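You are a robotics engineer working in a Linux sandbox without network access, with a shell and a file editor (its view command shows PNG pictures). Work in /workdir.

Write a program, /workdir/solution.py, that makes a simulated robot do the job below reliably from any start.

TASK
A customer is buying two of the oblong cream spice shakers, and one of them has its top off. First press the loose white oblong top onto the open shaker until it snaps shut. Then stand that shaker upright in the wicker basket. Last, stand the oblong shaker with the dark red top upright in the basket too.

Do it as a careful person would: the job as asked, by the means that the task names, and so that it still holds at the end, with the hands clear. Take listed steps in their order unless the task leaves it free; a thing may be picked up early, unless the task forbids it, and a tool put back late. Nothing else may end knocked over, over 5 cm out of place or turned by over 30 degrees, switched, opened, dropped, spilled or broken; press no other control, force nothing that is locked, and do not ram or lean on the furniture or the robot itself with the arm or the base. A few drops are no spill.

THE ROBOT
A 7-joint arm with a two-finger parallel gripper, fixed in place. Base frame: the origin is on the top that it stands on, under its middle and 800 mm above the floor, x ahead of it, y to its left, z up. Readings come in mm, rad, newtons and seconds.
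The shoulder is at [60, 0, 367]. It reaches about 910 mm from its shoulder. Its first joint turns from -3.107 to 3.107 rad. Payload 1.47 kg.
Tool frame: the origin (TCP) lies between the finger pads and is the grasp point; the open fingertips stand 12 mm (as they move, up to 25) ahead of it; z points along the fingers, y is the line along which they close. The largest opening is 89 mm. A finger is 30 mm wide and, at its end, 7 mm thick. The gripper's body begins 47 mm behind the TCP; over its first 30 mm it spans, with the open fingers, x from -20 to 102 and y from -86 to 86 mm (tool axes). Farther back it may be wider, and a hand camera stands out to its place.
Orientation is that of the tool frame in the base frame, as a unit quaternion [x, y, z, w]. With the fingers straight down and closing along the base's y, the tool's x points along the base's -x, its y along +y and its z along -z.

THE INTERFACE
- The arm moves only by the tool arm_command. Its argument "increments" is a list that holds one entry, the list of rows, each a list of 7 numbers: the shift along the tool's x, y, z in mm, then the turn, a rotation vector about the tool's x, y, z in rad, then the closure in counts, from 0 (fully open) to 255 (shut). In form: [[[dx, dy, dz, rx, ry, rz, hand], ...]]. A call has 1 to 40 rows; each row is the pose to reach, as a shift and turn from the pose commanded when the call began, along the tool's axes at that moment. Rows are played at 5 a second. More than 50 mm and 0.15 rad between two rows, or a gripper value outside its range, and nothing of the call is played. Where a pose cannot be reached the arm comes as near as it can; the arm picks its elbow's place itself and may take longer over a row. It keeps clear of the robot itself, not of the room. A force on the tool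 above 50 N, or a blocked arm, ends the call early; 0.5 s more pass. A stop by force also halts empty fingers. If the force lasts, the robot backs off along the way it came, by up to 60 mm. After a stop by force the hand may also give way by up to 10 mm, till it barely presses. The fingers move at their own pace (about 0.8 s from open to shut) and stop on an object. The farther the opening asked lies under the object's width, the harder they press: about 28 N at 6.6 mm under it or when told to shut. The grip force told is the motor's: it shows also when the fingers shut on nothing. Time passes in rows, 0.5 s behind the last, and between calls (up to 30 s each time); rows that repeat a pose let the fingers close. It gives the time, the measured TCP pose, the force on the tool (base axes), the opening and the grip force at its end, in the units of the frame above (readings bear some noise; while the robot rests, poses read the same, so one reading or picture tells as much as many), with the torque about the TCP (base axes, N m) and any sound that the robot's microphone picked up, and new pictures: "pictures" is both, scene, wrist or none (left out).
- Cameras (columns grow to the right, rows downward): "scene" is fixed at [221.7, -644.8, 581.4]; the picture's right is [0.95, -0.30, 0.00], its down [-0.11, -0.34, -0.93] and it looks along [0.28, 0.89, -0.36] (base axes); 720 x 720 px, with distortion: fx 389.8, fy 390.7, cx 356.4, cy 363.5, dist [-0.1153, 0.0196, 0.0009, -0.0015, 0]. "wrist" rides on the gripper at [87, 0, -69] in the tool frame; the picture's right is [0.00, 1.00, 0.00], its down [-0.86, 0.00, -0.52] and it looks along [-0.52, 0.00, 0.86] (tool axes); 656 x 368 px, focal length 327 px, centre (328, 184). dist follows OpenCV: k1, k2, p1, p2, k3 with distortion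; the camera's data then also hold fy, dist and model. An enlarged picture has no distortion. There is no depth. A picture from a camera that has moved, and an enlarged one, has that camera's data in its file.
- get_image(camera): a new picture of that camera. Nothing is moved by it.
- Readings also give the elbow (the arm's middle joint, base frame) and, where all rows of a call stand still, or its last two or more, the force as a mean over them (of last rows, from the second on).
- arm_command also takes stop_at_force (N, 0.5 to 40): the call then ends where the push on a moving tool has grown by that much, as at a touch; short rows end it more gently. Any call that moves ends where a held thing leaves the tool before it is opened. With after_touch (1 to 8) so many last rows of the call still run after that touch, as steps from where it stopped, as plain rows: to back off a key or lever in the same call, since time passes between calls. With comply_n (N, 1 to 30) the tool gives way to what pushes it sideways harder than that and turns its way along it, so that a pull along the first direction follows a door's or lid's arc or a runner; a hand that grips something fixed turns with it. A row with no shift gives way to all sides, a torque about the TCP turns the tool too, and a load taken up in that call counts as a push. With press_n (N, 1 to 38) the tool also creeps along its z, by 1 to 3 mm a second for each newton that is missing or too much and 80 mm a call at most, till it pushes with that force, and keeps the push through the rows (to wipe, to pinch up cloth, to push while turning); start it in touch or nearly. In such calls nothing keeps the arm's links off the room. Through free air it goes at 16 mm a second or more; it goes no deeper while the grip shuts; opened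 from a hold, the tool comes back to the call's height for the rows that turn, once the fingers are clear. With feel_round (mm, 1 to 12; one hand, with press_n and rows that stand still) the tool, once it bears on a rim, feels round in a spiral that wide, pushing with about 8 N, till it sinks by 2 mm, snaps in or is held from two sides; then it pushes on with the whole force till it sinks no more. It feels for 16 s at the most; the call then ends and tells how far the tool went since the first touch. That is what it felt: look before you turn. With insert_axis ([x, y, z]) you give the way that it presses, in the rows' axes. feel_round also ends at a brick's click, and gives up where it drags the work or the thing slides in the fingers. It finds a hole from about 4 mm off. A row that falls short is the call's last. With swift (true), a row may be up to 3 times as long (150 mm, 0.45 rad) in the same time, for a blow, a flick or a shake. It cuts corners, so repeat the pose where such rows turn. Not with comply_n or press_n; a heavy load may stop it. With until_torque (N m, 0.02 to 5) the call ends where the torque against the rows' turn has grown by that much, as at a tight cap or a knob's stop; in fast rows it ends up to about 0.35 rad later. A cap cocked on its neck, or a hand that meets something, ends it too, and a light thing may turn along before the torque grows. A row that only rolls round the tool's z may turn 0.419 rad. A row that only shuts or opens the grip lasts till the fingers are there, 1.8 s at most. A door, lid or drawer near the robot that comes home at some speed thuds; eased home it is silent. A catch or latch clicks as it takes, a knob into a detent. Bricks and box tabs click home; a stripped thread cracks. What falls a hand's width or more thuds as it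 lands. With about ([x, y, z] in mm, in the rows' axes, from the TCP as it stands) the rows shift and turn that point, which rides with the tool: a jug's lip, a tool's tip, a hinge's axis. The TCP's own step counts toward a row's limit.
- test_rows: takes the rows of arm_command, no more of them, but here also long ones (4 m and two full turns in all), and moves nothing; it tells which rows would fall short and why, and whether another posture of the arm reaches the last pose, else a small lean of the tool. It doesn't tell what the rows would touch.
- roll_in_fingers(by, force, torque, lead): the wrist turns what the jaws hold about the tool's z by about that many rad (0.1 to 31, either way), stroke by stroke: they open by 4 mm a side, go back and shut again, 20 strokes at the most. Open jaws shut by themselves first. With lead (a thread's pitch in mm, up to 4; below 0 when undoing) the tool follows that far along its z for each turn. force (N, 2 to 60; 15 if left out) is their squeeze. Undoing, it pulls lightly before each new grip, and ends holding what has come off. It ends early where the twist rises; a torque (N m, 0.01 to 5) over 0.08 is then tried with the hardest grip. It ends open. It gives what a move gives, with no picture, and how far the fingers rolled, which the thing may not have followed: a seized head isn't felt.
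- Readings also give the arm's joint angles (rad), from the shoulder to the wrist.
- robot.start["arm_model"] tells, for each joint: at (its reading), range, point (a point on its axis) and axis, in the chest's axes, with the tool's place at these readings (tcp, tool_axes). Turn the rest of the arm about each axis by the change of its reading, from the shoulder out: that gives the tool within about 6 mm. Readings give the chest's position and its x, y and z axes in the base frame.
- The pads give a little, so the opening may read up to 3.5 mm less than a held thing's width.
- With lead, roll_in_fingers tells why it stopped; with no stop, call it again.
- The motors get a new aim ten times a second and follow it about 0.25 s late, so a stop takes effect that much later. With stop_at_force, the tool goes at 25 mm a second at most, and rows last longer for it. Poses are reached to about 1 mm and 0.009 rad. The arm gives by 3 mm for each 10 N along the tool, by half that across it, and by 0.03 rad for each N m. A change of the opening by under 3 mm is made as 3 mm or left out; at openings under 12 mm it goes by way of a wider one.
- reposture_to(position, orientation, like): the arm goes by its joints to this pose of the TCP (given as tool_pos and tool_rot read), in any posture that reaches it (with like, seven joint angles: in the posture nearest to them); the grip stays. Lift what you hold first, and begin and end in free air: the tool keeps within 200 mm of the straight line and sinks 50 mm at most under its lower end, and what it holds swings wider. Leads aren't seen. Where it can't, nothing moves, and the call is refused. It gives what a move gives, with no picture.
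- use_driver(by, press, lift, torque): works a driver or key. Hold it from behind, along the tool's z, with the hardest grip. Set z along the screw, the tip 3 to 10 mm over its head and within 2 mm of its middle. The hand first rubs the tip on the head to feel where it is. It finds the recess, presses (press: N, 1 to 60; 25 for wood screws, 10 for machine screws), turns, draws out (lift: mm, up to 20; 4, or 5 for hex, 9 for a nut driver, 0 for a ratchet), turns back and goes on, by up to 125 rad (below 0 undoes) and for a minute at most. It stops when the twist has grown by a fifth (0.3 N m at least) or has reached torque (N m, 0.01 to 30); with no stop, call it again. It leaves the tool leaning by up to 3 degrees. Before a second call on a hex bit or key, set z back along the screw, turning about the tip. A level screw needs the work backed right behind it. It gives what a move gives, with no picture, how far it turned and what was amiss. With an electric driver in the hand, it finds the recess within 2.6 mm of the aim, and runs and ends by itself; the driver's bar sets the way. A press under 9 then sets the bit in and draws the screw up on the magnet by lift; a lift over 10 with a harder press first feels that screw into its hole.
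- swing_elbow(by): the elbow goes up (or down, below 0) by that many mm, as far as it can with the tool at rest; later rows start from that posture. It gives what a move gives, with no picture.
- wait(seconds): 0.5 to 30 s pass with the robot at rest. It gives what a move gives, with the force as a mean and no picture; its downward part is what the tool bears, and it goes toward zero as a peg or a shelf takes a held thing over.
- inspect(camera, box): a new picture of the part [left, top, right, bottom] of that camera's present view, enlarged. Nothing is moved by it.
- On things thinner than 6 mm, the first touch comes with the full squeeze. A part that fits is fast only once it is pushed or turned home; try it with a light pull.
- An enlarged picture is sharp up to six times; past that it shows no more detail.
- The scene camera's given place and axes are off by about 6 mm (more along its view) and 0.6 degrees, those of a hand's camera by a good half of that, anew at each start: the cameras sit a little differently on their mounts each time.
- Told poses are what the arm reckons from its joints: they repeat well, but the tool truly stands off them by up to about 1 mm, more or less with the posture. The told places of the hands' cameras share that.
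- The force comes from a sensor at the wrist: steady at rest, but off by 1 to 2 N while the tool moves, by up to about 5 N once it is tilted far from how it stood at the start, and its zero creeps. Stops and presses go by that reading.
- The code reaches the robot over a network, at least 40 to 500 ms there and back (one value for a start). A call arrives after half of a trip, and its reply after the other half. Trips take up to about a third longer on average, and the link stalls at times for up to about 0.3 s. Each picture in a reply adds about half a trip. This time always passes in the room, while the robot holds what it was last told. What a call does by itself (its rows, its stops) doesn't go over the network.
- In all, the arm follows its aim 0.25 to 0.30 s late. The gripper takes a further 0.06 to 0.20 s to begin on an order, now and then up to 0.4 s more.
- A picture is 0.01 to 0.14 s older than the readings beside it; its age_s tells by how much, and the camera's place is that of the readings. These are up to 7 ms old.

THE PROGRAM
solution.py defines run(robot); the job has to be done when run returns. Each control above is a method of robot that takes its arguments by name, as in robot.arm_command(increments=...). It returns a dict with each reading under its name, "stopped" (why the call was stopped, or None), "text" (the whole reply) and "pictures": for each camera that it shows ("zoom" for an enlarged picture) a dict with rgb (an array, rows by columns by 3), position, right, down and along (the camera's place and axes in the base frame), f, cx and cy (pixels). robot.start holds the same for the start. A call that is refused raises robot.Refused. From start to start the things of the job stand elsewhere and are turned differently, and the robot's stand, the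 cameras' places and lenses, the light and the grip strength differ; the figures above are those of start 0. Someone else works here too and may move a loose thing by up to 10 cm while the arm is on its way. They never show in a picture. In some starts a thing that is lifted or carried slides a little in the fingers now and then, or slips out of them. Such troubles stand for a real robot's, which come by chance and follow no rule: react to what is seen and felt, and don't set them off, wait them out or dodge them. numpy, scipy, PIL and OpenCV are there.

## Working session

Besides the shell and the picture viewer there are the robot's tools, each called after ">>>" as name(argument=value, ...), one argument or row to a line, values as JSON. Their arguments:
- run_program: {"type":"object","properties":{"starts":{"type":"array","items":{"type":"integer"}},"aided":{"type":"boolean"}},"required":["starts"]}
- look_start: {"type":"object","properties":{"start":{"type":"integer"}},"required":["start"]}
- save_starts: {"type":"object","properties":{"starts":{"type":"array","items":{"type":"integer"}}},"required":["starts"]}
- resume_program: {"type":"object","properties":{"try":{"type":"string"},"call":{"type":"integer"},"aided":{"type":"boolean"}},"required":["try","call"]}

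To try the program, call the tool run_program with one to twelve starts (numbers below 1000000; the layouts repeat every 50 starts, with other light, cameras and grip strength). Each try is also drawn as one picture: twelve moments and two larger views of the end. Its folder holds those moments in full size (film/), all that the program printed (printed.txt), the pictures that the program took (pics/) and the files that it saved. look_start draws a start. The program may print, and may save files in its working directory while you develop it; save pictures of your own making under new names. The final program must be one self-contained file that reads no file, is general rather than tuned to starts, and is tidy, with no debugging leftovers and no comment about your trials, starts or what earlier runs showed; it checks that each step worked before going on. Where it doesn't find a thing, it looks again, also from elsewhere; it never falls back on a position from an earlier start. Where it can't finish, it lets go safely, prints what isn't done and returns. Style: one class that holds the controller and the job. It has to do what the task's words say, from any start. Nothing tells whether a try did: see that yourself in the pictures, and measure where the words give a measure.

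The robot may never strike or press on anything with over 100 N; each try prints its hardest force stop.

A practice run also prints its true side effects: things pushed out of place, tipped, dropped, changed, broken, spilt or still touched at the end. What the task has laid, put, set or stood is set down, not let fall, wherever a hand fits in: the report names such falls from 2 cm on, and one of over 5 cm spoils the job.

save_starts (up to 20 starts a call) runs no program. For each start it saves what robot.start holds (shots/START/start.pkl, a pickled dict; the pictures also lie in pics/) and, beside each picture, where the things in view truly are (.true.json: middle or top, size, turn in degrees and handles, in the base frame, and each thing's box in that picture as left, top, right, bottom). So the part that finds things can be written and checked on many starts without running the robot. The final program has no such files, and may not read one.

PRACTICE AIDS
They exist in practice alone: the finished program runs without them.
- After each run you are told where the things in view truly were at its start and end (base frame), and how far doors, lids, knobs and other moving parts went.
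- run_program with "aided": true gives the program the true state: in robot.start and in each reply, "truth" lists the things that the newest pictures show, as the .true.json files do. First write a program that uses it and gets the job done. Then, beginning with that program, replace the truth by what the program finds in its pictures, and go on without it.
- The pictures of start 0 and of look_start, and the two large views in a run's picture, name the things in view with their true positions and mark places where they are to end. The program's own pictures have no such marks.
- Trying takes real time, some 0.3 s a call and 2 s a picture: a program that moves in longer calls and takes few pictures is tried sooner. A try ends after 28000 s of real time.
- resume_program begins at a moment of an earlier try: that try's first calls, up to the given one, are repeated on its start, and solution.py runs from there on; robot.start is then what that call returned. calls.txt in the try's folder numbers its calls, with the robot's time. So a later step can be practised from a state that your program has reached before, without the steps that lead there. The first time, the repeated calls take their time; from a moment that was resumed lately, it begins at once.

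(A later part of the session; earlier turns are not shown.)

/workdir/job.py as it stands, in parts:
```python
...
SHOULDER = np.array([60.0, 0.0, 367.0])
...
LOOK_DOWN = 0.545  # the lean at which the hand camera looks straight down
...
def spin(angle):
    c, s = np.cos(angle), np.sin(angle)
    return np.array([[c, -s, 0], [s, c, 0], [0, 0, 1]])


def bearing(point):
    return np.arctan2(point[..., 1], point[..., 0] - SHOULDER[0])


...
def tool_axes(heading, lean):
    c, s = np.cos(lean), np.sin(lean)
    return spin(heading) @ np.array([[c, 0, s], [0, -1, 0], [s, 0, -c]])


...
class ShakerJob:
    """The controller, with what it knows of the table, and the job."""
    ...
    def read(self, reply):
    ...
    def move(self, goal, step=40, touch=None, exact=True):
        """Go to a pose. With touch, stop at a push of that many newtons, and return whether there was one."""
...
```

```bash
cd /workdir && sed -n 420,760p job.py
```

```text
        self.move(self.pose + 50 * RISE, step=10, exact=False)
        self.grip(FULL_OPENING)
        if not self.snapped:
            self.things['top'] = self.confirm('white', self.look()) + [0, 0, SEAT, 0]
            self.things['open'] = self.things.pop('white')
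            self.bring_near('top')
            raise RuntimeError('the top did not snap shut')

    def stand_in_basket(self, kind):
        self.locate('basket')
        self.locate(kind)
        if not self.in_basket(kind):
            self.pick(kind)
            self.put_down(self.site_in_basket())
            self.locate('basket')
            self.locate(kind)
            if not self.in_basket(kind):
                raise RuntimeError(f'the {SHAPES[kind].name} does not stand in the basket')

    def in_basket(self, kind):
        basket = self.things['basket']
        along, across, _ = (self.things[kind] - basket)[:3] @ spin(basket[3])
        return np.hypot(along / 100, across / 80) < 1

    def site_in_basket(self):
        """Carry the held shaker over a free half of the basket, and see that the basket is still there."""
        site = self.free_half()
        self.travel(site.pose + 95 * RISE)
        if fit('basket', [self.look()], self.things['basket'], (2,))[1] < 0.47:
            self.move(drawn_in(site.pose + 240 * RISE + np.r_[spin(site.pose[3]) @ [70, 0, 0], 0, 0]), step=25)
            rating, self.things['basket'] = self.search('basket', [self.look()])[0]
            if rating < 0.2:
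                raise RuntimeError('the basket is not where it was')
            site = self.free_half()
            self.travel(site.pose + 95 * RISE)
        return site

    def free_half(self):
        """The site for the held shaker: crosswise in the basket's half that lies farther from the other shaker."""
        grasp, basket = self.held, self.things['basket']
        halves = [basket[:3] + side * spin(basket[3])[:, 0] + BASKET_FLOOR * UP for side in (-42, 42)]
        other = self.things.get('red' if grasp.kind == 'white' else 'white', SHOULDER)
        place = max(halves, key=lambda half: np.linalg.norm(half[:2] - other[:2]))
        heading = bearing(place) + wrap(basket[3] + np.pi / 2 - grasp.yaw - bearing(place), np.pi)
        pose = np.r_[place - tool_axes(heading, grasp.lean) @ grasp.offset, heading, grasp.lean]
        return Record(place=place, pose=pose, enclosed=True)

    # ------------------------------------------------------------ handling

    def pick(self, kind):
        """Grip a thing, looking on the way in whether it is still there."""
        for _ in range(3):
            grasp, planned = self.choose_grasp(kind), self.things[kind]
            along = np.r_[tool_axes(*grasp.pose[3:])[:, 2], 0, 0]
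            self.travel(drawn_in(grasp.pose - 75 * along))
            change = self.confirm(kind, self.look()) - planned
            if np.linalg.norm(change[:2]) < 4 and abs(change[3]) < 0.1:
                break
        else:
            raise RuntimeError(f'the {SHAPES[kind].name} does not stay in place')
        goal = grasp.pose + [change[0], change[1], 0, change[3], 0]
        self.grip(grasp.opening)
        self.settle(goal - 30 * along, 1.0)
        if fit(kind, [self.look()], self.things[kind], (4, 2))[1] < 0.3:
            blocked = True
        elif kind == 'top' and planned[2] == 0:
            blocked = self.move(goal - 6 * along, step=5, touch=6) or not self.feel_table()
        else:
            blocked = self.move(goal, step=5, touch=6)
        if not blocked:
            self.settle(goal, 0.7)
            self.grip(grasp.width - 12)
        if blocked or not -5 < self.width - grasp.width < 7:
            self.grip(grasp.opening)
            self.move(self.pose - 50 * along, step=15, exact=False)
            raise RuntimeError(f'missed the {SHAPES[kind].name}')
        grasp.offset = (self.things[kind][:3] - self.tcp) @ self.tool
        self.held = grasp
        return grasp

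    def feel_table(self):
        """Touch the table with the fingertips and count heights from there. Returns whether it was the table."""
        expected = fingertip(self.width) * np.cos(self.pose[4]) + 15 * np.sin(self.pose[4])
        touched = self.move(self.pose + (expected - 8 - self.pose[2]) * RISE, step=2, touch=3)
        error = self.pose[2] - expected
        if not touched or error > 7:
            return False
        self.table_height += error
        self.move(self.pose + 4 * RISE, exact=False)
        return True

    def put_down(self, site):
        """Carry the held thing to the site, lower it until it bears, and let go."""
        if not site.enclosed:
            self.travel(site.pose + 14 * RISE)
        above = self.pose
        blocked = site.enclosed and self.move(site.pose + 14 * RISE, step=5, touch=4)
        if blocked or not self.move(site.pose - 10 * RISE, step=2, touch=3):
            self.move(above, step=15)
            cv2.circle(self.free, tuple(map(int, self.cells(site.place)[::-1])), int(30 / CELL), 0, -1)
            raise RuntimeError('found no floor to set the load on')
        self.things[self.held.kind] = np.r_[site.place, self.pose[3] + self.held.yaw]
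        self.release()

    def release(self):
        opening, self.held = min(self.held.width + 15, FULL_OPENING), None
        self.grip(opening)
        self.move(self.pose - np.r_[22 * self.tool[:, 2], 0, 0], step=8, exact=False)
        self.rise(self.pose[2] + 55)
        self.grip(FULL_OPENING)

    def let_go(self):
        """Set down whatever is held and take the open hand up, clear of everything."""
        if self.held:
            self.put_down(self.choose_site(self.held))
        self.rise(205)
        self.grip(FULL_OPENING)

    # ------------------------------------------------------------ planning

    def obstacles(self, *without):
        """Heights on the table, a little widened, with the job's things where they now stand."""
        heights = self.heights.copy()
        for kind, pose in self.things.items():
            if kind not in without:
                layer = np.zeros_like(heights)
                self.paint(layer, kind, pose, 1, pose[2] + max(SHAPES[kind].layers)[0] + 3 * (kind == 'basket'))
                if kind == 'basket':
                    self.paint(layer, kind, pose, -30, BASKET_FLOOR)
                heights = np.maximum(heights, layer)
        return cv2.dilate(heights, disc(6))

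    def clearance(self, heights, places, points):
        """For each place, how far the points, shifted there, stay above whatever stands on the table."""
        points = points[points[:, 2] + places[:, 2].min() < heights.max() + 40]
        shifted = places[:, None] + points
        below = heights[self.cells(shifted)]
        return np.where(below > 0, shifted[..., 2] - below, 40).min(1, initial=40)

    def way_in(self, heights, tcps, hand, heading, lean):
        """For each TCP, the hand's clearance there and along its approach."""
        axes, backs = tool_axes(heading, lean), (0, 30, 60) if lean else (0,)
        return np.min([self.clearance(heights, tcps - back * axes[:, 2], hand @ axes.T) for back in backs], 0)

    def square_lean(self, kind):
        """The lean of the grasp that is wanted: upright, except to turn the top over."""
        return TURN_LEAN if kind == 'top' and self.upturned else 0

    def grasp_pose(self, kind, place, heading, lean, width, depth=0, short=0):
        """Where the TCP goes, short of the thing's middle by so much.

        The open shaker's rim lies depth down the pads; tops are taken by their skirts.
        """
        if lean >= self.square_lean(kind) > 0:
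            short = max(short, 23)
        axes, place = tool_axes(heading, lean), place - short * spin(heading)[:, 0]
        if kind == 'open':
            return place + 59 * UP - depth * axes[:, 2] - 0.6 * max(depth - 4, 0) * axes[:, 0]
        lowest = 1.5 if kind == 'top' else 47
        return place + (lowest + fingertip(width) * np.cos(lean) + 15 * np.sin(lean)) * UP

    def choose_grasp(self, kind):
        """The most upright and central grasp within reach that keeps the hand off the thing's neighbours."""
        if kind not in self.things:
            raise RuntimeError(f'the {SHAPES[kind].name} is not in sight')
        pose = self.things[kind]
        heights = self.obstacles(kind, 'open' if pose[2] >= SEAT else None)
        _, length, width = SHAPES[kind].layers[0]
        sides = [(0, 2 * width), (np.pi / 2, 2 * length)] if kind in ('open', 'top') else [(0, 2 * width)]
        skews = {'open': (0, 0.15, -0.15, 0.3, -0.3), 'top': (0, 0.15, -0.15)}.get(kind, (0,))
        depths = (3, 7, 11, 15) if kind == 'open' else (0,)
        options = []
        for (side, size), flip, skew in product(sides, (0, np.pi), skews):
            heading, opening = wrap(pose[3] + side + flip + skew), min(size + 24, FULL_OPENING)
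            hand = hand_points(opening)
            holds = [(depth, 0) for depth in depths] + [(depths[-1], s) for s in range(1, 16 if side else 30, 7)]
            for lean, (depth, short) in product(np.radians(np.arange(0, 58, 2.5)), holds):
                tcp = self.grasp_pose(kind, pose[:3], heading, lean, size, depth, short)
                spare = 0 if short else 7
                if not reachable(tcp, heading, lean, spare) or short and lean < 0.7:
                    continue
                room = self.way_in(heights, tcp[None], hand, heading, lean)[0]
                square = side == skew == short == 0 and 0 <= lean - self.square_lean(kind) < 0.1 and room > 0
                cost = (lean + 0.13 * side + 3 * abs(skew) + (depth + short + 7 - spare) / 25 + 0.06 * max(12 - room, 0)
                        + 0.05 * abs(wrap(heading - bearing(tcp))) - 2 * (square and kind == 'top'))
                options.append(Record(kind=kind, pose=np.r_[tcp, heading, lean], lean=lean, width=size, yaw=side,
                                      opening=opening, offset=(pose[:3] - tcp) @ tool_axes(heading, lean),
                                      square=square, cost=cost))
        if not options:
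            raise RuntimeError(f'the {SHAPES[kind].name} is out of reach')
        return min(options, key=lambda option: option.cost)

    def room_to_grip(self, kind, places, yaw, heights):
        """The clearance of a square grip across the thing's width, with some reach to spare."""
        best, lean = np.full(len(places), -100.0), self.square_lean(kind)
        for heading in (yaw, yaw + np.pi):
            tcps = self.grasp_pose('top' if kind == 'top' else 'white', places, heading, lean, 47)
            usable = reachable(tcps * [1.01, 1.01, 1], heading, lean) & (np.cos(heading - bearing(tcps)) > -0.05)
            room = self.way_in(heights, tcps, hand_points(77), heading, lean)
            best = np.maximum(best, np.where(usable, room, -100))
        return best

    def cost_of_top(self):
        """How hard it is, as things stand, to get a square hold on the top."""
        grasp = self.choose_grasp('top')
        return grasp.cost + (0 if grasp.square else min((site.cost for site in self.sites(grasp)), default=9))

    def choose_site(self, grasp):
        """The best place for a thing; the open shaker is also to stay out of the top's way."""
        sites = self.sites(grasp)
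        if not sites:
            raise RuntimeError('no free place on the table')
        if grasp.kind == 'open' and 'top' in self.things:
            stood = self.things['open']
            for site in sites:
                self.things['open'] = np.r_[site.place, site.pose[3] + grasp.yaw]
                site.cost += self.cost_of_top()
            self.things['open'] = stood
        return min(sites, key=lambda site: site.cost)

    def sites(self, grasp):
        """Some free places on the table where the hand can set a thing down and then take it from above."""
        kind, heights = grasp.kind, self.obstacles(grasp.kind)
        free = (self.free > 0) & (heights == 0)
        elbow_room = distance_transform_edt(free) * CELL
        places = np.argwhere(((elbow_room > 24) & (self.inland > 48))[::4, ::4]) * 4 * CELL + self.origin
        places = np.c_[places, np.zeros(len(places))][(radius(places) > 270) & (radius(places) < 820)]
        cells = self.cells(places)
        base_cost = (np.linalg.norm(places[:, :2] - grasp.pose[:2], axis=1) / 300
                     + cv2.dilate(self.litter, disc(28))[cells]
                     + np.maximum(70 - self.inland[cells], 0) / 60 + np.maximum(45 - elbow_room[cells], 0) / 50)
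        hand = hand_points(min(grasp.width + 17, FULL_OPENING))
        headings = np.arange(24) * np.pi / 12
        costs = np.full((len(headings), len(places)), np.inf)
        for cost, heading in zip(costs, headings):
            axes, yaw = tool_axes(heading, grasp.lean), heading + grasp.yaw
            tcps = places - axes @ grasp.offset
            usable = (reachable(tcps, heading, grasp.lean) & (radius(tcps - 200 * axes[:, 2]) > 230)
                      & free[self.cells(places[:, None] + footprint(kind, 2) @ spin(yaw).T)].all(1))
            if usable.any():
                room = np.minimum(self.clearance(heights, tcps[usable], hand @ axes.T),
                                  self.room_to_grip(kind, places[usable], yaw, heights))
                cost[usable] = (base_cost[usable] + 0.25 * np.maximum(10 - room, 0)
                                + 0.15 * abs(wrap(heading - grasp.pose[3])))
        sites = []
        while len(sites) < 8 and np.isfinite(costs).any():
            turn, index = np.unravel_index(costs.argmin(), costs.shape)
            place, heading = places[index], headings[turn]
            pose = np.r_[place - tool_axes(heading, grasp.lean) @ grasp.offset, heading, grasp.lean]
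            lift = self.level(grasp.pose, pose, grasp, heights) - pose[2]
            sites.append(Record(place=place, pose=pose, cost=costs[turn, index] + lift / 120, enclosed=False))
            costs[:, np.linalg.norm(places - place, axis=1) < 40] = np.inf
        return sites

    def level(self, start, goal, load, heights):
        """The lowest height of the TCP at which the hand and its load pass from start to goal."""
        points = hand_points(load.width if load else FULL_OPENING)
        lowest = 150
        if load:
            bottom = np.vstack([footprint(load.kind, 6), footprint(load.kind, -10)]) @ spin(load.yaw).T
            points = np.vstack([points, load.offset + bottom @ tool_axes(0, load.lean)])
            lowest = 14 - (tool_axes(0, load.lean) @ load.offset)[2]
        for pose in path(start, goal, 12):
            placed = points @ tool_axes(*pose[3:]).T + [pose[0], pose[1], 0]
            below = heights[self.cells(placed)]
            lowest = np.max(below + (14 if load else 35) - placed[:, 2], where=below > 0, initial=lowest)
        return min(lowest, SURVEY_HEIGHT)

    # ------------------------------------------------------------ seeing

    def look(self, mask_load=True):
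        """A picture from the resting hand, with the fingers and the load blanked out."""
        picture = self.command([[0] * 6 + [self.closure]] * 2, pictures='wrist')['pictures']['wrist']
        view = Record(picture=picture, tcp=self.tcp, tool=self.tool, cues=cues(picture['rgb']))
        self.place_camera(view)
        half, tip = self.width / 2, fingertip(self.width)
        finger = np.array([(x, half + y, z) for x in (-16, 16)
                           for y, z in ((-0.7, tip + 1), (9, tip + 1), (-0.7, -45), (32, -45))])
        solids = [finger, finger * [1, -1, 1]]
        if self.held and mask_load:
            ring = footprint(self.held.kind, 4) @ spin(self.held.yaw).T
            solids.append(self.held.offset + np.vstack([ring, ring + 70 * UP]) @ tool_axes(0, self.held.lean))
        hidden = np.zeros(picture['rgb'].shape[:2], np.uint8)
        for solid in solids:
            outline = cv2.convexHull(project(view, self.tcp + solid @ self.tool.T).astype(np.int32))
            cv2.fillConvexPoly(hidden, outline, 1)
        if not self.mount.known:
            hidden = cv2.dilate(hidden, np.ones((31, 31), np.uint8))
        for cue in view.cues.values():
            cue[hidden > 0] = np.nan
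        return view

    def place_camera(self, view):
        """Give a view the camera's place, corrected for how the camera sits on its mount."""
        picture = view.picture
        turn = Rotation.from_rotvec(view.tool @ self.mount.turn).as_matrix()
        view.eye = np.array(picture['position']) + view.tool @ self.mount.shift - self.table_height * UP
        view.axes = np.array([picture['right'], picture['down'], picture['along']]) @ turn.T
        view.f = picture['f'] * self.mount.zoom
        view.centre = np.array([picture['cx'], picture['cy']]) - 0.5

    def calibrate(self, views):
        """Find the camera's shift from the finger pads, and its turn from how the views of the table match."""
        def mismatch(change):
            self.mount.turn, self.mount.zoom = change[:3] * 0.005, 1 + change[3] * 0.005
            for view in views:
                self.place_camera(view)
            agreement, pairs = self.agreement(views, 0, coarse=2)
            return -agreement.sum() / max(pairs.sum(), 1) + 0.0005 * change @ change

        edges = np.mean([sharpness(view.picture['rgb']) for view in views], 0)
        change, self.mount.shift = np.zeros(4), np.zeros(3)
        mismatch(change)
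        self.match_pads(views, edges, 1.0, 14)
        for size in (1.0, 0.3):
            change = minimize(mismatch, change, method='Nelder-Mead', options={
                'initial_simplex': change + size * np.eye(5, 4, -1), 'xatol': 0.05, 'fatol': 1e-3}).x
            mismatch(change)
            self.match_pads(views, edges, 0.4, 7)
        self.match_pads(views, edges, 0.1, 6)
        self.mount.known = True

    def match_pads(self, views, edges, step, count):
        """Shift the camera, on a grid, to where the open pads' outlines lie on edges and their faces on none."""
        camera = Record(eye=np.mean([(view.eye - view.tcp) @ view.tool for view in views], 0), f=views[0].f,
                        axes=np.mean([view.axes @ view.tool for view in views], 0), centre=views[0].centre)
        outline = [(x, 11) for x in np.linspace(-11, 11, 14)] + [(-14.2, z) for z in np.linspace(-11, 8, 14)]
        face = list(product(np.linspace(-9, 9, 5), np.linspace(-11, 6, 5)))
        grid = np.arange(-count, count + 1) * step
        shifts = np.stack(np.meshgrid(grid, grid, grid), -1).reshape(-1, 1, 3)
        edges, score = blur(edges, max(1.2 * step, 0.6)), 0
        for sign, spots in ((1, outline), (-1, face)):
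            points = np.array([(x, y, z) for x, z in spots for y in (-44.45, 44.45)])
            score += sign * np.nan_to_num(sample(edges, project(camera, points - shifts))).mean(1)
        self.mount.shift = self.mount.shift + shifts[score.argmax(), 0]
        for view in views:
            self.place_camera(view)

    def survey(self):
        """Look the table over from above, farther and farther to the sides until all things are well in view."""
        self.grip(FULL_OPENING)
```

```bash
cd /workdir && sed -n 760,1080p job.py
```

```text
        self.grip(FULL_OPENING)
        if self.heights is None:
            self.unwind(0.0)
        views, waiting = [], sorted(self.columns)
        while waiting:
            for angle in waiting:
                for reach in sorted((320, 530, 730), reverse=bool(radius(self.pose) > 520)):
                    self.travel(np.r_[(SHOULDER + reach * spin(angle)[:, 0])[:2], SURVEY_HEIGHT, angle, LOOK_DOWN])
                    views.append(self.look())
            eyes = np.array([view.eye[:2] for view in views])
            self.origin = eyes.min(0) - 400
            self.size = ((eyes.max(0) + 400 - self.origin) / CELL).astype(int)
            self.heights = None
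            self.calibrate(views)
            complete = self.find_things(views)
            low, high = min(self.columns), max(self.columns)
            beyond = [(bearing(p) + 100 / radius(p) < low, bearing(p) - 100 / radius(p) > high)
                      for p in self.things.values()]
            right, left = np.any(beyond + [(False, False)], 0)
            if not (complete or right or left) and not (self.things and high - low > 1.3):
                right = left = True
            waiting = [a for a, wanted in ((low - SURVEY_STEP, right), (high + SURVEY_STEP, left))
                       if wanted and abs(a) < 2.2]
            self.columns += waiting
        self.map_table(views)

    def find_things(self, views):
        """Search the views for the things that the job still needs. Returns whether all were found."""
        self.things, self.runners_up = {}, {}

        def unclaimed(rated, least):
            taken, poses = [pose for kind, pose in self.things.items() if kind != 'basket'], []
            for rating, pose in sorted(rated, key=lambda pair: -pair[0]):
                if rating > least and all(np.linalg.norm((pose - other)[:2]) > 35 for other in taken + poses):
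                    poses.append(pose)
            return poses

        def find(kind):
            rated, sure = self.search(kind, views), SHAPES[kind].sure
            if unclaimed(rated, sure):
                self.things[kind], *self.runners_up[kind] = unclaimed(rated, 0.6 * sure)
            else:  # A neighbour may hide it from some sides.
                rated += [pair for view in views for pair in self.search(kind, [view])]
                self.runners_up[kind] = unclaimed(rated, 0.6 * sure)
            return kind in self.things

        found = [find('basket'), find('red')]
        if self.snapped:
            return all(found + [find('white')])
        parts = [find('open'), find('top')]
        return all(found + [all(parts) or not any(parts) and find('white')])

    def search(self, kind, views):
        """The likeliest poses of a thing with their ratings, best first.

        At the thing's own height it shows in every view, so there the least of its cue keeps its shape.
        """
        shape = SHAPES[kind]
        _, length, width = shape.layers[0]
        least = np.mean([np.fmin.reduce([self.flatten(view, shape.cue, z) for view in views]) for z in shape.levels], 0)
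        soft = 2.0 if kind == 'basket' else 0.9
        slope = np.nan_to_num(np.dstack(np.gradient(blur(least, soft))))
        slope = (slope / np.sqrt((slope ** 2).sum(2, keepdims=True) + (0.055 / soft) ** 2)).astype(np.float32)
        rings = [(length, width, -1)] + ([(*shape.hollow, 1)] if shape.hollow else [])
        half, yaws, scores = int(1.2 * length / CELL), np.arange(18) * np.pi / 18, []
        for yaw in yaws:
            kernel = np.zeros((2 * half + 1, 2 * half + 1, 2), np.float32)
            for a, b, sign in rings:
                points, normals = (part @ spin(yaw)[:2].T for part in oblong(a, b, shape.power, 96))
                np.add.at(kernel, tuple(np.round(points / CELL).astype(int).T + half), sign * normals / 96 / len(rings))
            scores.append(sum(cv2.filter2D(slope[..., k], -1, kernel[..., k]) for k in (0, 1)))
        best, turns, rated = np.max(scores, 0), np.argmax(scores, 0), []
        for _ in range(5):
            cell = np.unravel_index(best.argmax(), best.shape)
            pose = np.r_[self.origin + CELL * np.array(cell), 0, yaws[turns[cell]]]
            pose[2] = self.ground(pose) if kind != 'basket' else 0
            pose, quality = fit(kind, views, pose, (6, 4, 2.5))
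            rated.append((best[cell] * quality, pose))
            cv2.circle(best, (int(cell[1]), int(cell[0])), int(0.7 * length / CELL), 0, -1)
        return sorted(rated, key=lambda pair: -pair[0])

    def ground(self, pose):
        """The height of what a thing stands on at this place."""
        basket = self.things.get('basket')
        return BASKET_FLOOR if basket is not None and np.linalg.norm((pose - basket)[:2]) < 90 else 0.0

    def locate(self, kind):
        """Measure a thing from above; if it isn't there, try the next likeliest places."""
        known = [self.things.pop(kind)] if kind in self.things else []
        for index, pose in enumerate(known + self.runners_up.pop(kind, [])[:2]):
            self.things[kind] = pose
            distance = 400 if kind == 'basket' else 265
            for lean in LOOK_DOWN + np.arange(5) * (0.13 if radius(pose) > 600 else -0.13):
                axes = tool_axes(bearing(pose), lean)
                eye = pose[:3] + distance * (UP - np.tan(lean - LOOK_DOWN) * spin(bearing(pose))[:, 0])
                tcp = eye - axes @ CAMERA
                if reachable(tcp, bearing(pose), lean) and radius(tcp - WRIST * axes[:, 2]) > 310:
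                    break
            self.travel(drawn_in(np.r_[tcp, bearing(pose), lean]))
            guess = index >= len(known)
            if self.measure(kind, self.look(), (12, 8, 4, 2)) > (0.5 if kind == 'basket' else 0.8 if guess else 0.65):
                if guess:
                    self.paint(self.heights, kind, self.things[kind], 12, 0)
                return
            del self.things[kind]
        raise RuntimeError(f'the {SHAPES[kind].name} is not in sight')

    def confirm(self, kind, view):
        if self.measure(kind, view) < 0.55:
            raise RuntimeError(f'the {SHAPES[kind].name} is not where it was')
        return self.things[kind]

    def measure(self, kind, view, reaches=(8, 4, 2)):
        """Renew a thing's pose from a view. Returns how well it fits."""
        self.things[kind], quality = fit(kind, [view], self.things[kind], reaches)
        if kind == 'top':
            self.upturned = shows_sieve(view, self.things[kind])
        return quality

    # ------------------------------------------------------------ the map of the table

    def cells(self, points):
        index = np.clip(np.round((points[..., :2] - self.origin) / CELL).astype(int), 0, self.size - 1)
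        return index[..., 0], index[..., 1]

    def paint(self, image, kind, pose, margin, value):
        rows, columns = self.cells(pose[:3] + footprint(kind, margin) @ spin(pose[3]).T)
        cv2.fillPoly(image, [np.c_[columns, rows].astype(np.int32)], float(value))

    def flatten(self, view, cue, height, coarse=1):
        """A view's cue, laid onto the map at a height; NaN where it isn't seen."""
        lens = np.array([[view.f, 0, view.centre[0]], [0, view.f, view.centre[1]], [0, 0, 1]])
        plane = np.c_[[0, CELL * coarse, 0], [CELL * coarse, 0, 0], np.r_[self.origin, height] - view.eye]
        return cv2.warpPerspective(view.cues[cue], lens @ view.axes @ plane, tuple(map(int, self.size[::-1] // coarse)),
                                   flags=cv2.INTER_LINEAR | cv2.WARP_INVERSE_MAP, borderValue=np.nan)

    def agreement(self, views, height, coarse=1):
        """For each cell, the products of the views' grain summed over all pairs of views, and their number."""
        total = squares = count = 0
        for view in views:
            grain = self.flatten(view, 'grain', height, coarse)
            seen = np.isfinite(grain)
            grain[~seen] = 0
            total, squares, count = total + grain, squares + grain ** 2, count + seen.astype(np.float32)
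        return total ** 2 - squares, count * (count - 1)

    def sweep(self, views):
        """For each cell, the height at which the views' grain agrees best, and how well; 0 if that is by chance."""
        levels = np.r_[0:100:6, 104:290:10].astype(np.float32)
        scores = np.array([blur(agreement, 3.3) / (blur(pairs, 3.3) + 2)
                           for agreement, pairs in (self.agreement(views, level) for level in levels)])
        scores[0] += 0.06
        heights, best = levels[scores.argmax(0)], scores.max(0)
        raised = (best > 0.3) & (heights > 6)
        points = np.c_[self.origin + CELL * np.argwhere(raised), heights[raised]]
        votes = np.zeros(len(points))
        for view in views:
            pixels = project(view, points)
            in_view = ((pixels > 0) & (pixels < view.picture['rgb'].shape[1::-1])).all(1)
            stretch = (view.eye[2] - levels[:, None]) / (view.eye[2] - points[:, 2])
            rays = self.cells(view.eye + (points - view.eye) * stretch[..., None])
            rival = scores[(np.arange(len(levels))[:, None], *rays)].max(0)
            votes += in_view * np.sign(best[raised] + 0.08 - rival)
        best[raised] *= votes > 0
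        return heights, best

    def map_table(self, views):
        """Map where the table is bare and how high the other things on it are."""
        heights, score = self.sweep(views)
        bare = cv2.morphologyEx(np.uint8((score > 0.3) & (heights <= 6)), cv2.MORPH_OPEN, disc(4))
        solid = cv2.morphologyEx(np.uint8((score > 0.3) & (heights > 6)), cv2.MORPH_OPEN, disc(2))
        for kind, pose in self.things.items():
            self.paint(solid, kind, pose, 16, 0)
            self.paint(bare, kind, pose, 16, kind != 'basket')
        _, labels, stats, _ = cv2.connectedComponentsWithStats(solid)
        solid &= stats[labels, cv2.CC_STAT_AREA] > 160 / CELL ** 2
        bare = cv2.morphologyEx(bare, cv2.MORPH_CLOSE, disc(22)) & ~solid
        _, labels, stats, _ = cv2.connectedComponentsWithStats(bare)
        self.free = bare & (stats[labels, cv2.CC_STAT_AREA] > 5000 / CELL ** 2)
        table = np.zeros_like(bare)
        if self.free.any():
            cv2.fillConvexPoly(table, cv2.convexHull(cv2.findNonZero(self.free)), 1)
        self.inland = distance_transform_edt(table) * CELL

        # Plain surfaces show no grain: they take the height of the nearest edges.
        heights = cv2.medianBlur(heights, 5) * solid
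        gap, nearest = distance_transform_edt(1 - (bare | solid), return_indices=True)
        guess = np.maximum(heights[tuple(nearest)] * (gap * CELL < 70), cv2.dilate(heights, disc(16)))
        self.heights = np.where(bare | solid, heights, guess)

        # Flat things such as coins have sharp edges in all directions, the wood only along its grain.
        corners = []
        for view in views:
            dx, dy = np.gradient(self.flatten(view, 'dark', 0))
            xx, xy, yy = blur(dx * dx, 3), blur(dx * dy, 3), blur(dy * dy, 3)
            corners.append((xx + yy) / 2 - np.hypot((xx - yy) / 2, xy))
        self.litter = np.clip(np.nan_to_num(np.fmin.reduce(corners)) / 0.0002 - 0.5, 0, 1)
        for kind, pose in self.things.items():
            self.paint(self.heights, kind, pose, 12, 0)
            self.paint(self.litter, kind, pose, 24, 0)

    # ------------------------------------------------------------ moving

    def read(self, reply):
        self.tcp = np.array(reply['tool_pos'], float) - self.table_height * UP
        self.tool = Rotation.from_quat(reply['tool_rot']).as_matrix()
        heading = np.arctan2(self.tool[0, 1], -self.tool[1, 1])
        self.pose = np.r_[self.tcp, heading, np.arctan2(self.tool[:, 2] @ spin(heading)[:, 0], -self.tool[2, 2])]
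        self.width, self.joints, self.elbow = reply['gripper_width'], reply['joint angles'], np.array(reply['elbow'])
        heard = [line for line in reply['text'].splitlines() if line.startswith('heard')]
        self.snapped = self.snapped or any('snap' in line for line in heard)
        if self.held and (self.width < self.held.width - 7 or 'left the tool' in (reply['stopped'] or '')):
            lost, self.held = self.held, None
            raise RuntimeError(f'the {SHAPES[lost.kind].name} slipped out of the fingers')
        return reply

    def command(self, rows, **options):
        return self.read(self.robot.arm_command(increments=[rows], **options))

    def grip(self, opening):
        closure = float(255 * (1 - opening / FULL_OPENING))
        if abs(closure - self.closure) > 1:
            self.closure = closure
            self.command([[0] * 6 + [closure]] * 3)

    def move(self, goal, step=40, touch=None, exact=True):
        """Go to a pose. With touch, stop at a push of that many newtons, and return whether there was one."""
        askew = Rotation.from_matrix(self.tool.T @ tool_axes(*self.pose[3:]))
        if askew.magnitude() > 0.025:
            self.glide(turn=askew.as_rotvec())
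        poses = path(self.pose, goal, step)
        for first in range(0, len(poses), 40):
            rows = []
            for pose in poses[first:first + 40]:
                turn = Rotation.from_matrix(self.tool.T @ tool_axes(*pose[3:])).as_rotvec()
                rows.append([*map(float, np.r_[(pose[:3] - self.tcp) @ self.tool, turn]), self.closure])
            stopped = self.command(rows, **({'stop_at_force': touch} if touch else {}))['stopped']
            if stopped and touch and 'blocked' not in stopped:
                return True
            if stopped and "robot's body" in stopped:
                break
            if stopped:
                raise RuntimeError(f'the arm was stopped: {stopped}')
        if exact and not self.is_at(goal):
            raise RuntimeError('the arm fell short of its goal')
        return False

    def glide(self, way=0 * UP, turn=0 * UP, step=25, touch=None):
        """Shift the tool in a straight line (base axes) and turn it by a rotation vector (its own axes)."""
        count = int(max(np.linalg.norm(way) / step, np.linalg.norm(turn) / 0.14)) + 1
        whole = np.r_[way @ self.tool, turn]
        self.command([[*map(float, whole * (row + 1) / count), self.closure] for row in range(count)],
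                     **({'stop_at_force': touch} if touch else {}))

    def is_at(self, goal):
        return np.linalg.norm(self.tcp - goal[:3]) < 7 and abs(wrap(self.pose[3] - goal[3])) < 0.08

    def settle(self, goal, tolerance=0.3):
        """Go to a pose and correct what is left of the error."""
        for _ in range(5):
            if np.linalg.norm(self.tcp - goal[:3]) < tolerance and abs(wrap(self.pose[3] - goal[3])) < 0.01:
                break
            self.move(goal, step=15)

    def rise(self, height, step=25):
        """Go up to a height; where the arm stalls, go on a little toward the middle of its reach."""
        for aside in (0, 0, 8, 8, 8):
            if self.pose[2] < height - 3:
                way = spin(bearing(self.tcp)) @ [np.copysign(aside, 500 - radius(self.tcp)), 0, height - self.pose[2]]
                self.glide(drawn_in(self.pose + np.r_[way, 0, 0])[:3] - self.tcp, step=step)
        if self.pose[2] < min(height - 7, CLEAR_HEIGHT):
            raise RuntimeError('the arm cannot rise')

    def travel(self, goal):
        """Go up as far as need be, across, and down to a pose."""
        goal, step = np.array(goal, float), 25 if self.held else 40
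        if not self.held and abs(self.joints[2]) > 1.2 and abs(wrap(self.joints[0] - bearing(self.tcp))) > 1.0:
            self.unwind(bearing(self.tcp))
        for retry in (True, False):
            level = max(self.pose[2], goal[2])
            way = np.linalg.norm(goal[:2] - self.pose[:2]) + 100 * abs(wrap(goal[3] - self.pose[3]))
            if self.heights is not None and way > 12:
                level = max(level, self.level(self.pose, goal, self.held, self.obstacles(self.held and self.held.kind)))
            self.rise(level, step)
            above = drawn_in(goal + (level - goal[2]) * RISE)
            self.cross(above, step)
            if self.is_at(above):
                break
            if not retry:
                raise RuntimeError('the arm fell short of its goal')
            self.unwind(bearing(self.tcp))
        if np.linalg.norm(self.tcp - goal[:3]) > 3:
            self.move(goal, step)

    def cross(self, goal, step):
        """Go across to a pose. Turning the hand far out draws the elbow aside and down, so raise it on the way."""
        turn = wrap(goal[3] - bearing(goal)) - wrap(self.pose[3] - bearing(self.pose))
        stops = path(self.pose, goal, step)[::-4][::-1] if abs(turn) > 0.5 and radius(goal) > 600 else [goal]
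        for stop in stops:
            self.move(stop, step, exact=False)
            aside = (self.elbow - SHOULDER) @ spin(bearing(self.tcp - WRIST * self.tool[:, 2]))[:, 1]
            if abs(aside) > 60 and self.elbow[2] < 520:
                self.read(self.robot.swing_elbow(by=300))

    def unwind(self, angle):
        """Rise, and go by the joints to a plain posture that faces this way, with the elbow up."""
        self.rise(410, 40)
        place = np.r_[(SHOULDER + 380 * spin(angle)[:, 0])[:2], 400]
        lean = self.held.lean if self.held else LOOK_DOWN
        turn = Rotation.from_matrix(tool_axes(angle, lean)).as_quat()
        try:
            self.read(self.robot.reposture_to(position=place.tolist(), orientation=turn.tolist(),
                                              like=[float(angle), -0.6, 0, 2.6, 0, 0.6, 0]))
        except self.robot.Refused:
            self.move(np.r_[place, angle, lean], exact=False)


def run(robot):
    ShakerJob(robot).run()
```

```bash
cd /workdir && cat lg.sh && cat sm.py && cat mk.py && cat elb.py && ls runs | tail -30
```

```text
#!/bin/bash
# lg.sh run [from] [to] : condensed log
cut -c1-${W:-200} runs/$1/log.txt | grep -v "376.0 " | awk -v a=${2:-0} -v b=${3:-99999} '$1>=a && $1<=b' | grep -v "${X:-truth}"
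import sys,re,glob
for d in sorted(glob.glob('runs/%s_*'%sys.argv[1])):
    L=open(d+'/log.txt').read().splitlines(); o=[]; ctx=''
    for i,l in enumerate(L):
        t=l.split(None,2)[2] if len(l.split(None,2))>2 else l
        if t.startswith('table_height'): o.append('th'+t.split()[1])
        if t.startswith('= aim_top'): seat=float(t.split()[4]); ctx='seat'; o.append('aim(q%s,%s)'%tuple(re.findall(r'q=0?([\d.]+)',' '.join(L[i-2:i]))))
        if t.startswith('press_top'): ctx='press'
        if t.startswith(('stand_in','let_go','bring_near')): ctx=''
        if 'stop_at_force' in t and ctx:
            z=float(re.search(r'tcp \[[^,]*,[^,]*, ([^\]]*)',t).group(1))-float(o[[k for k,x in enumerate(o) if x.startswith('th')][-1]][2:]); o.append('%s%+.1f'%(ctx[0],z-(seat if ctx=='seat' else 91.3)))
        if 'heard' in t: o.append(t[t.index('heard')+7:][:14]+''.join(re.findall(r"press_n': (\d+)",t)))
        if t.startswith('!!') and not L[i-1].split(None,2)[2].startswith('!!'): o.append('!%s:%s'%(l.split()[0],t[t.find("(")+2:][:30]))
        if t.startswith('SHORT'): o.append('SHORT'+l.split()[0])
        if t.startswith('ELBOW'): o.append(t.split()[0][5:]+'@'+l.split()[0])
        if t.startswith('* swing'): o.append('sw')
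        if t.startswith('bring_near'): o.append('>'+t.split()[1])
        if t.startswith('unwind') and int(l.split()[0])>0: o.append('UNW')
        if 'stopped in' in t and 'as much as was asked' not in t: o.append('STOP'+l.split()[0])
    qs=[(float(m.group(2)),m.group(1),l.split()[0]) for l in L for m in [re.search(r'fit (\w+) .*q=([\d.]+)',l)] if m]
    print(d[5:],' '.join(o[:int(sys.argv[2]) if len(sys.argv)>2 else 30]),'| lowq',sorted(qs)[:3])
import sys
s=open('/workdir/job.py').read()
if sys.argv[1]=='dev':
    s+='\n_EXTRA = %r\n'%sys.argv[2:]+open('/workdir/wrap_dev.py').read()
open('/workdir/solution.py','w').write(s)
compile(s,'s','exec')
import pickle,glob,sys,numpy as np, job as S
from scipy.spatial.transform import Rotation as R
def fk(q):
    A=R.from_euler('ZYZ',q[:3]).as_matrix(); e=S.SHOULDER+A@[52.5,0,293]
    B=A@R.from_euler('Y',-q[3]).as_matrix()
    k=e+B@[77.5,0,0]; w=k+B@[0,0,-342.5]
    return e,k,w
if __name__=='__main__':
  print(fk([0.812,0.017,-0.593,3.114]),fk([1.09,1.64,-1.2,1.47]))
  for run in sorted(sum((glob.glob('runs/%s_*'%a) for a in sys.argv[1:]),[])):
    o=[]
    for f in sorted(glob.glob(run+'/v*.pkl')):
        d=pickle.load(open(f,'rb'))
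        e,k,w=fk(d['q']); n=S.spin(S.bearing(d['p']-247*d['R'][:,2]))[:,1]
        o.append(((e-S.SHOULDER)@n,e[2],k[2],int(f[-7:-4])))
    o=np.array(o); i=np.abs(o[:,0]).argmax(); print(run[5:],'max aside',o[i].round(),'n>100:',(abs(o[:,0])>100).sum(),'of',len(o),'min z',o[:,1:3].min(0).round())
033_start215
033_start218
033_start228
033_start229
033_start230
033_start231
033_start232
033_start233
033_start234
033_start235
033_start236
034_start228
035_start228
036_start228
036_start230
036_start237
036_start238
036_start239
036_start256
036_start272
036_start280
037_start272
038_start257
038_start263
038_start265
038_start268
038_start272
038_start279
038_start282
038_start285
```

```bash
cd /workdir && W=230 ./lg.sh 038_start272 40 110
```

```text
  40   64.7 survey
  60   96.4  things {'basket': '[581.8 -39.0 0.00 1.20]', 'red': '[269.9 20.2 0.00 1.57]', 'open': '[893.6 -53.8 0.00 0.41]', 'top': '[840.1 20.8 0.00 1.57]'} {shift=[0.50 1.00 -3.60], turn=[0.01 -0.01 0.00], zoom=1.00, known=True
  60   96.4 close_shaker
  60   96.4   locate top
  60   96.4     travel [801.5 19.8 160.9 0.03 0.55]
  63  109.3     fit top [840.1 20.8 0.00 1.57] -> [840.4 20.2 0.00 1.57] 89.8deg q=0.99
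  63  109.3   locate open
  63  109.3     travel [855.0 -51.3 160.9 -0.06 0.55]
  65  111.8     fit open [893.6 -53.8 0.00 0.41] -> [894.0 -54.4 0.00 0.41] 23.3deg q=0.99
  65  111.8   shaker_may_stay
  65  111.8    = shaker_may_stay False 
  65  111.8   bring_near open
  65  111.8     pick open
  65  111.8       travel [839.1 -78.0 109.1 0.41 0.87]
  67  115.1         ELBOW-86/445 [-0.681, 1.175, 0.763, 1.395, -0.119, 0.099, -0.843]
  68  116.9         * swing_elbow {'by': 300} tcp [838.7, -77.7, 161.6] F [0.3, 0.3, 0.1] w 88.8 
  68  116.9         SHORT [838.7, -77.7, 161.6] [-0.407, 1.025, 0.422, 1.316, 0.908, 0.222, -1.55] rm can: row 1
  70  118.8       fit open [894.0 -54.4 0.00 0.41] -> [894.4 -55.0 0.00 0.41] 23.4deg q=0.94
  74  124.3       fit open [894.4 -55.0 0.00 0.41] -> [894.3 -55.3 0.00 0.41] 23.4deg q=0.99
  75  126.3       *  {'stop_at_force': 6} tcp [892.6, -56.6, 61.4] F [0.2, 0.2, 0.6] w 62.7 
  78  129.7      = pick {kind=open, pose=[891.9 -55.3 60.9 0.41 0.87], lean=0.87, width=39.20, yaw=0, opening=63.20, offset=[-45.3 -0.09 41.1], square=False, cost=1.02} 
  78  129.7     choose_site {kind=open, pose=[891.9 -55.3 60.9 0.41 0.87], lean=0.87, width=39.20, yaw=0, opening=63.20, offset=[-45.3 -0.09 41.1], square=False, cost=1.02}
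  78  129.7      = choose_site {place=[755.1 87.1 0.00], pose=[753.4 88.8 61.1 5.50 0.87], cost=3.82, enclosed=False} cpu 13.8
  78  129.7     put_down {place=[755.1 87.1 0.00], pose=[753.4 88.8 61.1 5.50 0.87], cost=3.82, enclosed=False}
  78  129.7       travel [753.4 88.8 75.1 5.50 0.87]
  82  148.2         SHORT [785.2, 59.8, 89.3] [0.264, 1.571, 0.435, 0.433, 1.7, -0.867, -1.634] rm can: row 3 (row 3: the arm is stretched; short by 12.0 mm and 0.07 rad)
  82  148.2         unwind 0.08
  83  150.7           SHORT [782.0, 59.9, 289.5] [0.169, 1.239, 0.74, 0.508, 1.637, -1.115, -1.906] rm can: row 6 (row 6: the arm is stretched; short by 12.0 mm and 0.0 rad)
  84  152.3           SHORT [780.1, 58.7, 300.2] [0.199, 1.262, 0.754, 0.401, 1.651, -1.134, -1.984] rm can: row 1 (row 1: the arm is stretched; short by 21.0 mm and 0.0 rad)
  85  153.1           SHORT [777.9, 57.5, 310.7] [0.18, 1.227, 0.757, 0.449, 1.655, -1.145, -1.972] rm can: row 1 (row 1: the arm is stretched; short by 25.0 mm and 0.0 rad)
  86  153.8           SHORT [775.6, 57.1, 323.0] [0.192, 1.222, 0.766, 0.407, 1.663, -1.161, -2.012] rm can: row 1 (row 1: the arm is stretched; short by 21.0 mm and 0.0 rad)
  87  154.6           SHORT [773.6, 56.3, 331.4] [0.134, 1.162, 0.81, 0.55, 1.616, -1.169, -1.943] rm can: row 1 (row 1: the arm is stretched; short by 20.0 mm and 0.0 rad)
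  88  154.6           REFUSED reposture_to it found no way there; nothing moved
  93  163.8         SHORT [712.0, 80.6, 401.1] [0.265, 1.004, 0.552, 0.581, 1.848, -1.347, -1.84] rm can: row 3 (row 3: the arm is stretched; short by 17.0 mm and 0.052 rad)
  93  163.8       !! travel RuntimeError('the arm fell short of its goal')
  93  163.8     !! put_down RuntimeError('the arm fell short of its goal')
  93  163.8   !! bring_near RuntimeError('the arm fell short of its goal')
  93  163.8 !! close_shaker RuntimeError('the arm fell short of its goal')
  93  163.8 let_go
  93  163.8   choose_site {kind=open, pose=[891.9 -55.3 60.9 0.41 0.87], lean=0.87, width=39.20, yaw=0, opening=63.20, offset=[-45.3 -0.09 41.1], square=False, cost=1.02}
  93  163.8    = choose_site {place=[755.1 87.1 0.00], pose=[753.4 88.8 61.1 5.50 0.87], cost=3.82, enclosed=False} cpu 13.9
  93  163.8   put_down {place=[755.1 87.1 0.00], pose=[753.4 88.8 61.1 5.50 0.87], cost=3.82, enclosed=False}
  93  163.8     travel [753.4 88.8 75.1 5.50 0.87]
  94  178.5       SHORT [713.5, 80.7, 401.7] [0.291, 1.052, 0.555, 0.468, 1.843, -1.365, -1.895] rm can: row 1 (row 1: the arm is stretched; short by 20.0 mm and 0.052 rad)
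  94  178.5       unwind 0.12
  95  179.3         SHORT [711.4, 80.2, 404.4] [0.236, 1.037, 0.721, 0.55, 1.698, -1.4, -1.847] rm can: row 1 (row 1: the arm is stretched; short by 5.0 mm and 0.0 rad)
  97  180.2         REFUSED reposture_to it found no way there; nothing moved
 102  187.3       SHORT [711.7, 82.7, 400.1] [0.264, 1.007, 0.571, 0.576, 1.84, -1.353, -1.838] rm can: row 3 (row 3: the arm is stretched; short by 17.0 mm and 0.052 rad)
 102  187.3     !! travel RuntimeError('the arm fell short of its goal')
 102  187.3   !! put_down RuntimeError('the arm fell short of its goal')
 102  187.3 !! let_go RuntimeError('the arm fell short of its goal')
 102  187.3 let_go
 102  187.3   choose_site {kind=open, pose=[891.9 -55.3 60.9 0.41 0.87], lean=0.87, width=39.20, yaw=0, opening=63.20, offset=[-45.3 -0.09 41.1], square=False, cost=1.02}
 102  187.3    = choose_site {place=[755.1 87.1 0.00], pose=[753.4 88.8 61.1 5.50 0.87], cost=3.82, enclosed=False} cpu 13.3
 102  187.3   put_down {place=[755.1 87.1 0.00], pose=[753.4 88.8 61.1 5.50 0.87], cost=3.82, enclosed=False}
 102  187.3     travel [753.4 88.8 75.1 5.50 0.87]
 103  201.4       SHORT [712.9, 83.4, 400.3] [0.284, 1.049, 0.581, 0.485, 1.827, -1.367, -1.881] rm can: row 1 (row 1: the arm is stretched; short by 20.0 mm and 0.052 rad)
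 103  201.4       unwind 0.13
 105  202.6         REFUSED reposture_to it found no way there; nothing moved
 110  210.3       SHORT [711.0, 83.9, 401.6] [0.257, 0.962, 0.532, 0.665, 1.866, -1.323, -1.799] rm can: row 3 (row 3: the arm is stretched; short by 19.0 mm and 0.052 rad)
 110  210.3     !! travel RuntimeError('the arm fell short of its goal')
 110  210.3   !! put_down RuntimeError('the arm fell short of its goal')
 110  210.3 !! let_go RuntimeError('the arm fell short of its goal')
 110  210.3 let_go
 110  210.3   choose_site {kind=open, pose=[891.9 -55.3 60.9 0.41 0.87], lean=0.87, width=39.20, yaw=0, opening=63.20, offset=[-45.3 -0.09 41.1], square=False, cost=1.02}
 110  210.3    = choose_site {place=[755.1 87.1 0.00], pose=[753.4 88.8 61.1 5.50 0.87], cost=3.82, enclosed=False} cpu 13.4
 110  210.3   put_down {place=[755.1 87.1 0.00], pose=[753.4 88.8 61.1 5.50 0.87], cost=3.82, enclosed=False}
 110  210.3     travel [753.4 88.8 75.1 5.50 0.87]
```

```bash
cd /workdir && cat wrap_dev.py && sed -n 78,100p runs/038_start272/calls.txt | cut -c1-200
```

```text
# ================= dev wrapper
import time as _time, pickle as _pickle, traceback as _tb
_LOG = open('log.txt', 'w')
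_N = {'calls': 0, 'depth': 0, 't': 0.0, 'truth': {}, 'last': None}
_NAMES = {'paprika-labeled shaker': 'SH', 'paprika-labeled shaker top': 'TOP', 'pepper-labeled shaker top': 'RED', 'wicker basket': 'BK'}
def _fmt(v):
    if isinstance(v, np.ndarray) and v.size < 12 or isinstance(v, list) and len(v) < 8 and all(np.isscalar(x) for x in v):
        return '[' + ' '.join(f'{x:.2f}' if abs(x) < 7 else f'{x:.1f}' for x in np.ravel(v)) + ']'
    if isinstance(v, Record):
        return '{' + ', '.join(f'{k}={_fmt(x)}' for k, x in vars(v).items() if k not in ('picture', 'cues', 'tool', 'axes', 'centre', 'eye', 'f', 'tcp')) + '}'
    if isinstance(v, (float, np.floating)): return f'{v:.2f}'
    if isinstance(v, tuple): return '(' + ', '.join(map(_fmt, v)) + ')'
    if isinstance(v, (str, int, bool, np.bool_)) or v is None: return str(v)
    return '<%s>' % type(v).__name__
def _log(*a):
    print(f"{_N['calls']:4d} {_N['t']:6.1f} " + '  ' * _N['depth'] + ' '.join(map(str, a)), file=_LOG); _LOG.flush()
def _truth(reply):
    out = []
    for t in reply.get('truth') or []:
        if isinstance(t, dict) and t.get('name') in _NAMES and 'centre' in t:
            out.append(f"{_NAMES[t['name']]}={t['centre']} {t.get('yaw')}deg" + (f" tilt{t['tilt']}" if t.get('tilt') else ''))
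    return '; '.join(out)
class _Robot:
    def __init__(self, robot): self._r = robot; self.start = robot.start; self.Refused = robot.Refused
    def __getattr__(self, name):
        def call(**kw):
            try:
                r = getattr(self._r, name)(**kw)
            except self.Refused as e:
                _N['calls'] += 1
                _log('REFUSED', name, e); raise
            _N['calls'] += 1; _N['t'] = r.get('time', _N['t']); _N['last'] = r
            heard = [l for l in r['text'].splitlines() if l.startswith('heard')]
            opts = {k: v for k, v in kw.items() if k not in ('increments', 'position', 'orientation', 'like', 'pictures')}
            if r['stopped'] or heard or opts or name != 'arm_command' or np.abs(r['ft_force']).max() > 8:
                _log('*', name if name != 'arm_command' else '', opts or '', 'tcp', r['tool_pos'], 'F', r['ft_force'], 'w', r['gripper_width'], (r['stopped'] or '')[:90], *heard)
            for l in r['text'].splitlines():
                if l.startswith('out of reach'): _log('SHORT', r['tool_pos'], r['joint angles'], l[40:170])
            _t = np.array(r['tool_pos']) - 247 * Rotation.from_quat(r['tool_rot']).as_matrix()[:, 2]
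            _a = (np.array(r['elbow']) - SHOULDER) @ spin(bearing(_t))[:, 1]
            if abs(_a) > 80 and r['elbow'][2] < 480: _log('ELBOW%d/%d' % (_a, r['elbow'][2]), r['joint angles'])
            if r.get('pictures') and r.get('truth'): _log('  truth', _truth(r))
            return r
        return call
def _wrap(cls, name):
    f = getattr(cls, name)
    def g(self, *a, **k):
        _log(name, *map(_fmt, a)); _N['depth'] += 1; t0 = _time.process_time()
        try:
            r = f(self, *a, **k)
        except Exception as e:
            _N['depth'] -= 1; _log('!!', name, repr(e)); raise
        _N['depth'] -= 1
        if r is not None: _log(' =', name, _fmt(r), f'cpu {_time.process_time() - t0:.1f}' if _time.process_time() - t0 > 1 else '')
        if name in ('travel', 'unwind') and abs(self.joints[2]) > 0.8: _log(' q', _fmt(np.array(self.joints)))
        if name == 'feel_table': _log(' table_height %.2f' % self.table_height)
        if name == 'survey':
            _log(' things', {k: _fmt(v) for k, v in self.things.items()}, _fmt(self.mount))
            _pickle.dump({k: v for k, v in vars(self).items() if k != 'robot'}, open('state%d.pkl' % _N['calls'], 'wb'))
        return r
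    setattr(cls, name, g)
for _n in ('turn_top_over roll_to survey close_shaker shaker_may_stay bring_near take_top seat_top aim_top press_top stand_in_basket site_in_basket pick put_down '
           'let_go choose_site locate unwind travel feel_table').split() + _EXTRA:
    if hasattr(ShakerJob, _n): _wrap(ShakerJob, _n)
_look = ShakerJob.look
def _l(self, *a, **k):
    v = _look(self, *a, **k)
    _pickle.dump(dict(pic=v.picture, p=v.tcp, R=v.tool, w=self.width, held=self.held, mount=self.mount, th=self.table_height, truth=_N['last'].get('truth'), q=self.joints), open('v%03d.pkl' % _N['calls'], 'wb'))
    return v
ShakerJob.look = _l
_fit = fit
def fit(kind, views, pose, *a, **k):
    r = _fit(kind, views, pose, *a, **k)
    if len(views) < 3 and (not a or a[0] != (6, 4, 2.5)): _log('fit', kind, _fmt(np.array(pose)), '->', _fmt(r[0]), f'{np.degrees(r[0][3]):.1f}deg q={r[1]:.2f}')
    return r
def run(robot):
    try:
        ShakerJob(_Robot(robot)).run()
    except Exception:
        _log(_tb.format_exc()); print(_tb.format_exc()[-600:])
    print('calls', _N['calls'], 'time', _N['t'])
78 129.7 s arm_command
79 144.4 s arm_command
80 145.4 s arm_command
81 147.0 s arm_command
82 148.2 s arm_command
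83 150.7 s arm_command
84 152.3 s arm_command
85 153.1 s arm_command
86 153.8 s arm_command
87 154.6 s arm_command
88 158.2 s arm_command
89 159.8 s arm_command
90 161.2 s arm_command
91 162.5 s arm_command
92 163.8 s arm_command
93 178.5 s arm_command
94 179.3 s arm_command
95 180.2 s arm_command
96 182.6 s arm_command
97 183.4 s arm_command
98 184.8 s arm_command
99 186.1 s arm_command
100 187.3 s arm_command
```

```bash
cd /workdir && cat > probe.py <<'EOF'

def run(robot):
    job = ShakerJob(robot)
    job.closure = 255 * (1 - 27 / 89)
    lean = job.pose[4]
    def show(t): print(t, job.pose.round(2), job.joints, job.elbow, job.width)
    show('start')
    angle = bearing(job.tcp)
    def rep(r, lean, like=True, z=400):
        place = np.r_[(SHOULDER + r * spin(angle)[:, 0])[:2], z]
        turn = Rotation.from_matrix(tool_axes(angle, lean)).as_quat()
        try:
            kw = dict(like=[float(angle), -0.6, 0, 2.6, 0, 0.6, 0]) if like else {}
            job.read(robot.reposture_to(position=place.tolist(), orientation=turn.tolist(), **kw))
            show('reposture ok %s' % ((r, lean, z),)); return True
        except robot.Refused as e:
            print('refused', r, lean, z, e); return False
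    place = np.r_[(SHOULDER + 380 * spin(angle)[:, 0])[:2], 400]
    job.move(np.r_[place, angle, lean], exact=False); show('moved in')
    if not rep(380, lean):
        if not rep(380, LOOK_DOWN):
            job.read(robot.swing_elbow(by=300)); show('swung')
            rep(380, lean) or rep(500, lean, z=550) or rep(380, 0)
EOF
cat job.py probe.py > solution.py
```

```text
(no output)
```

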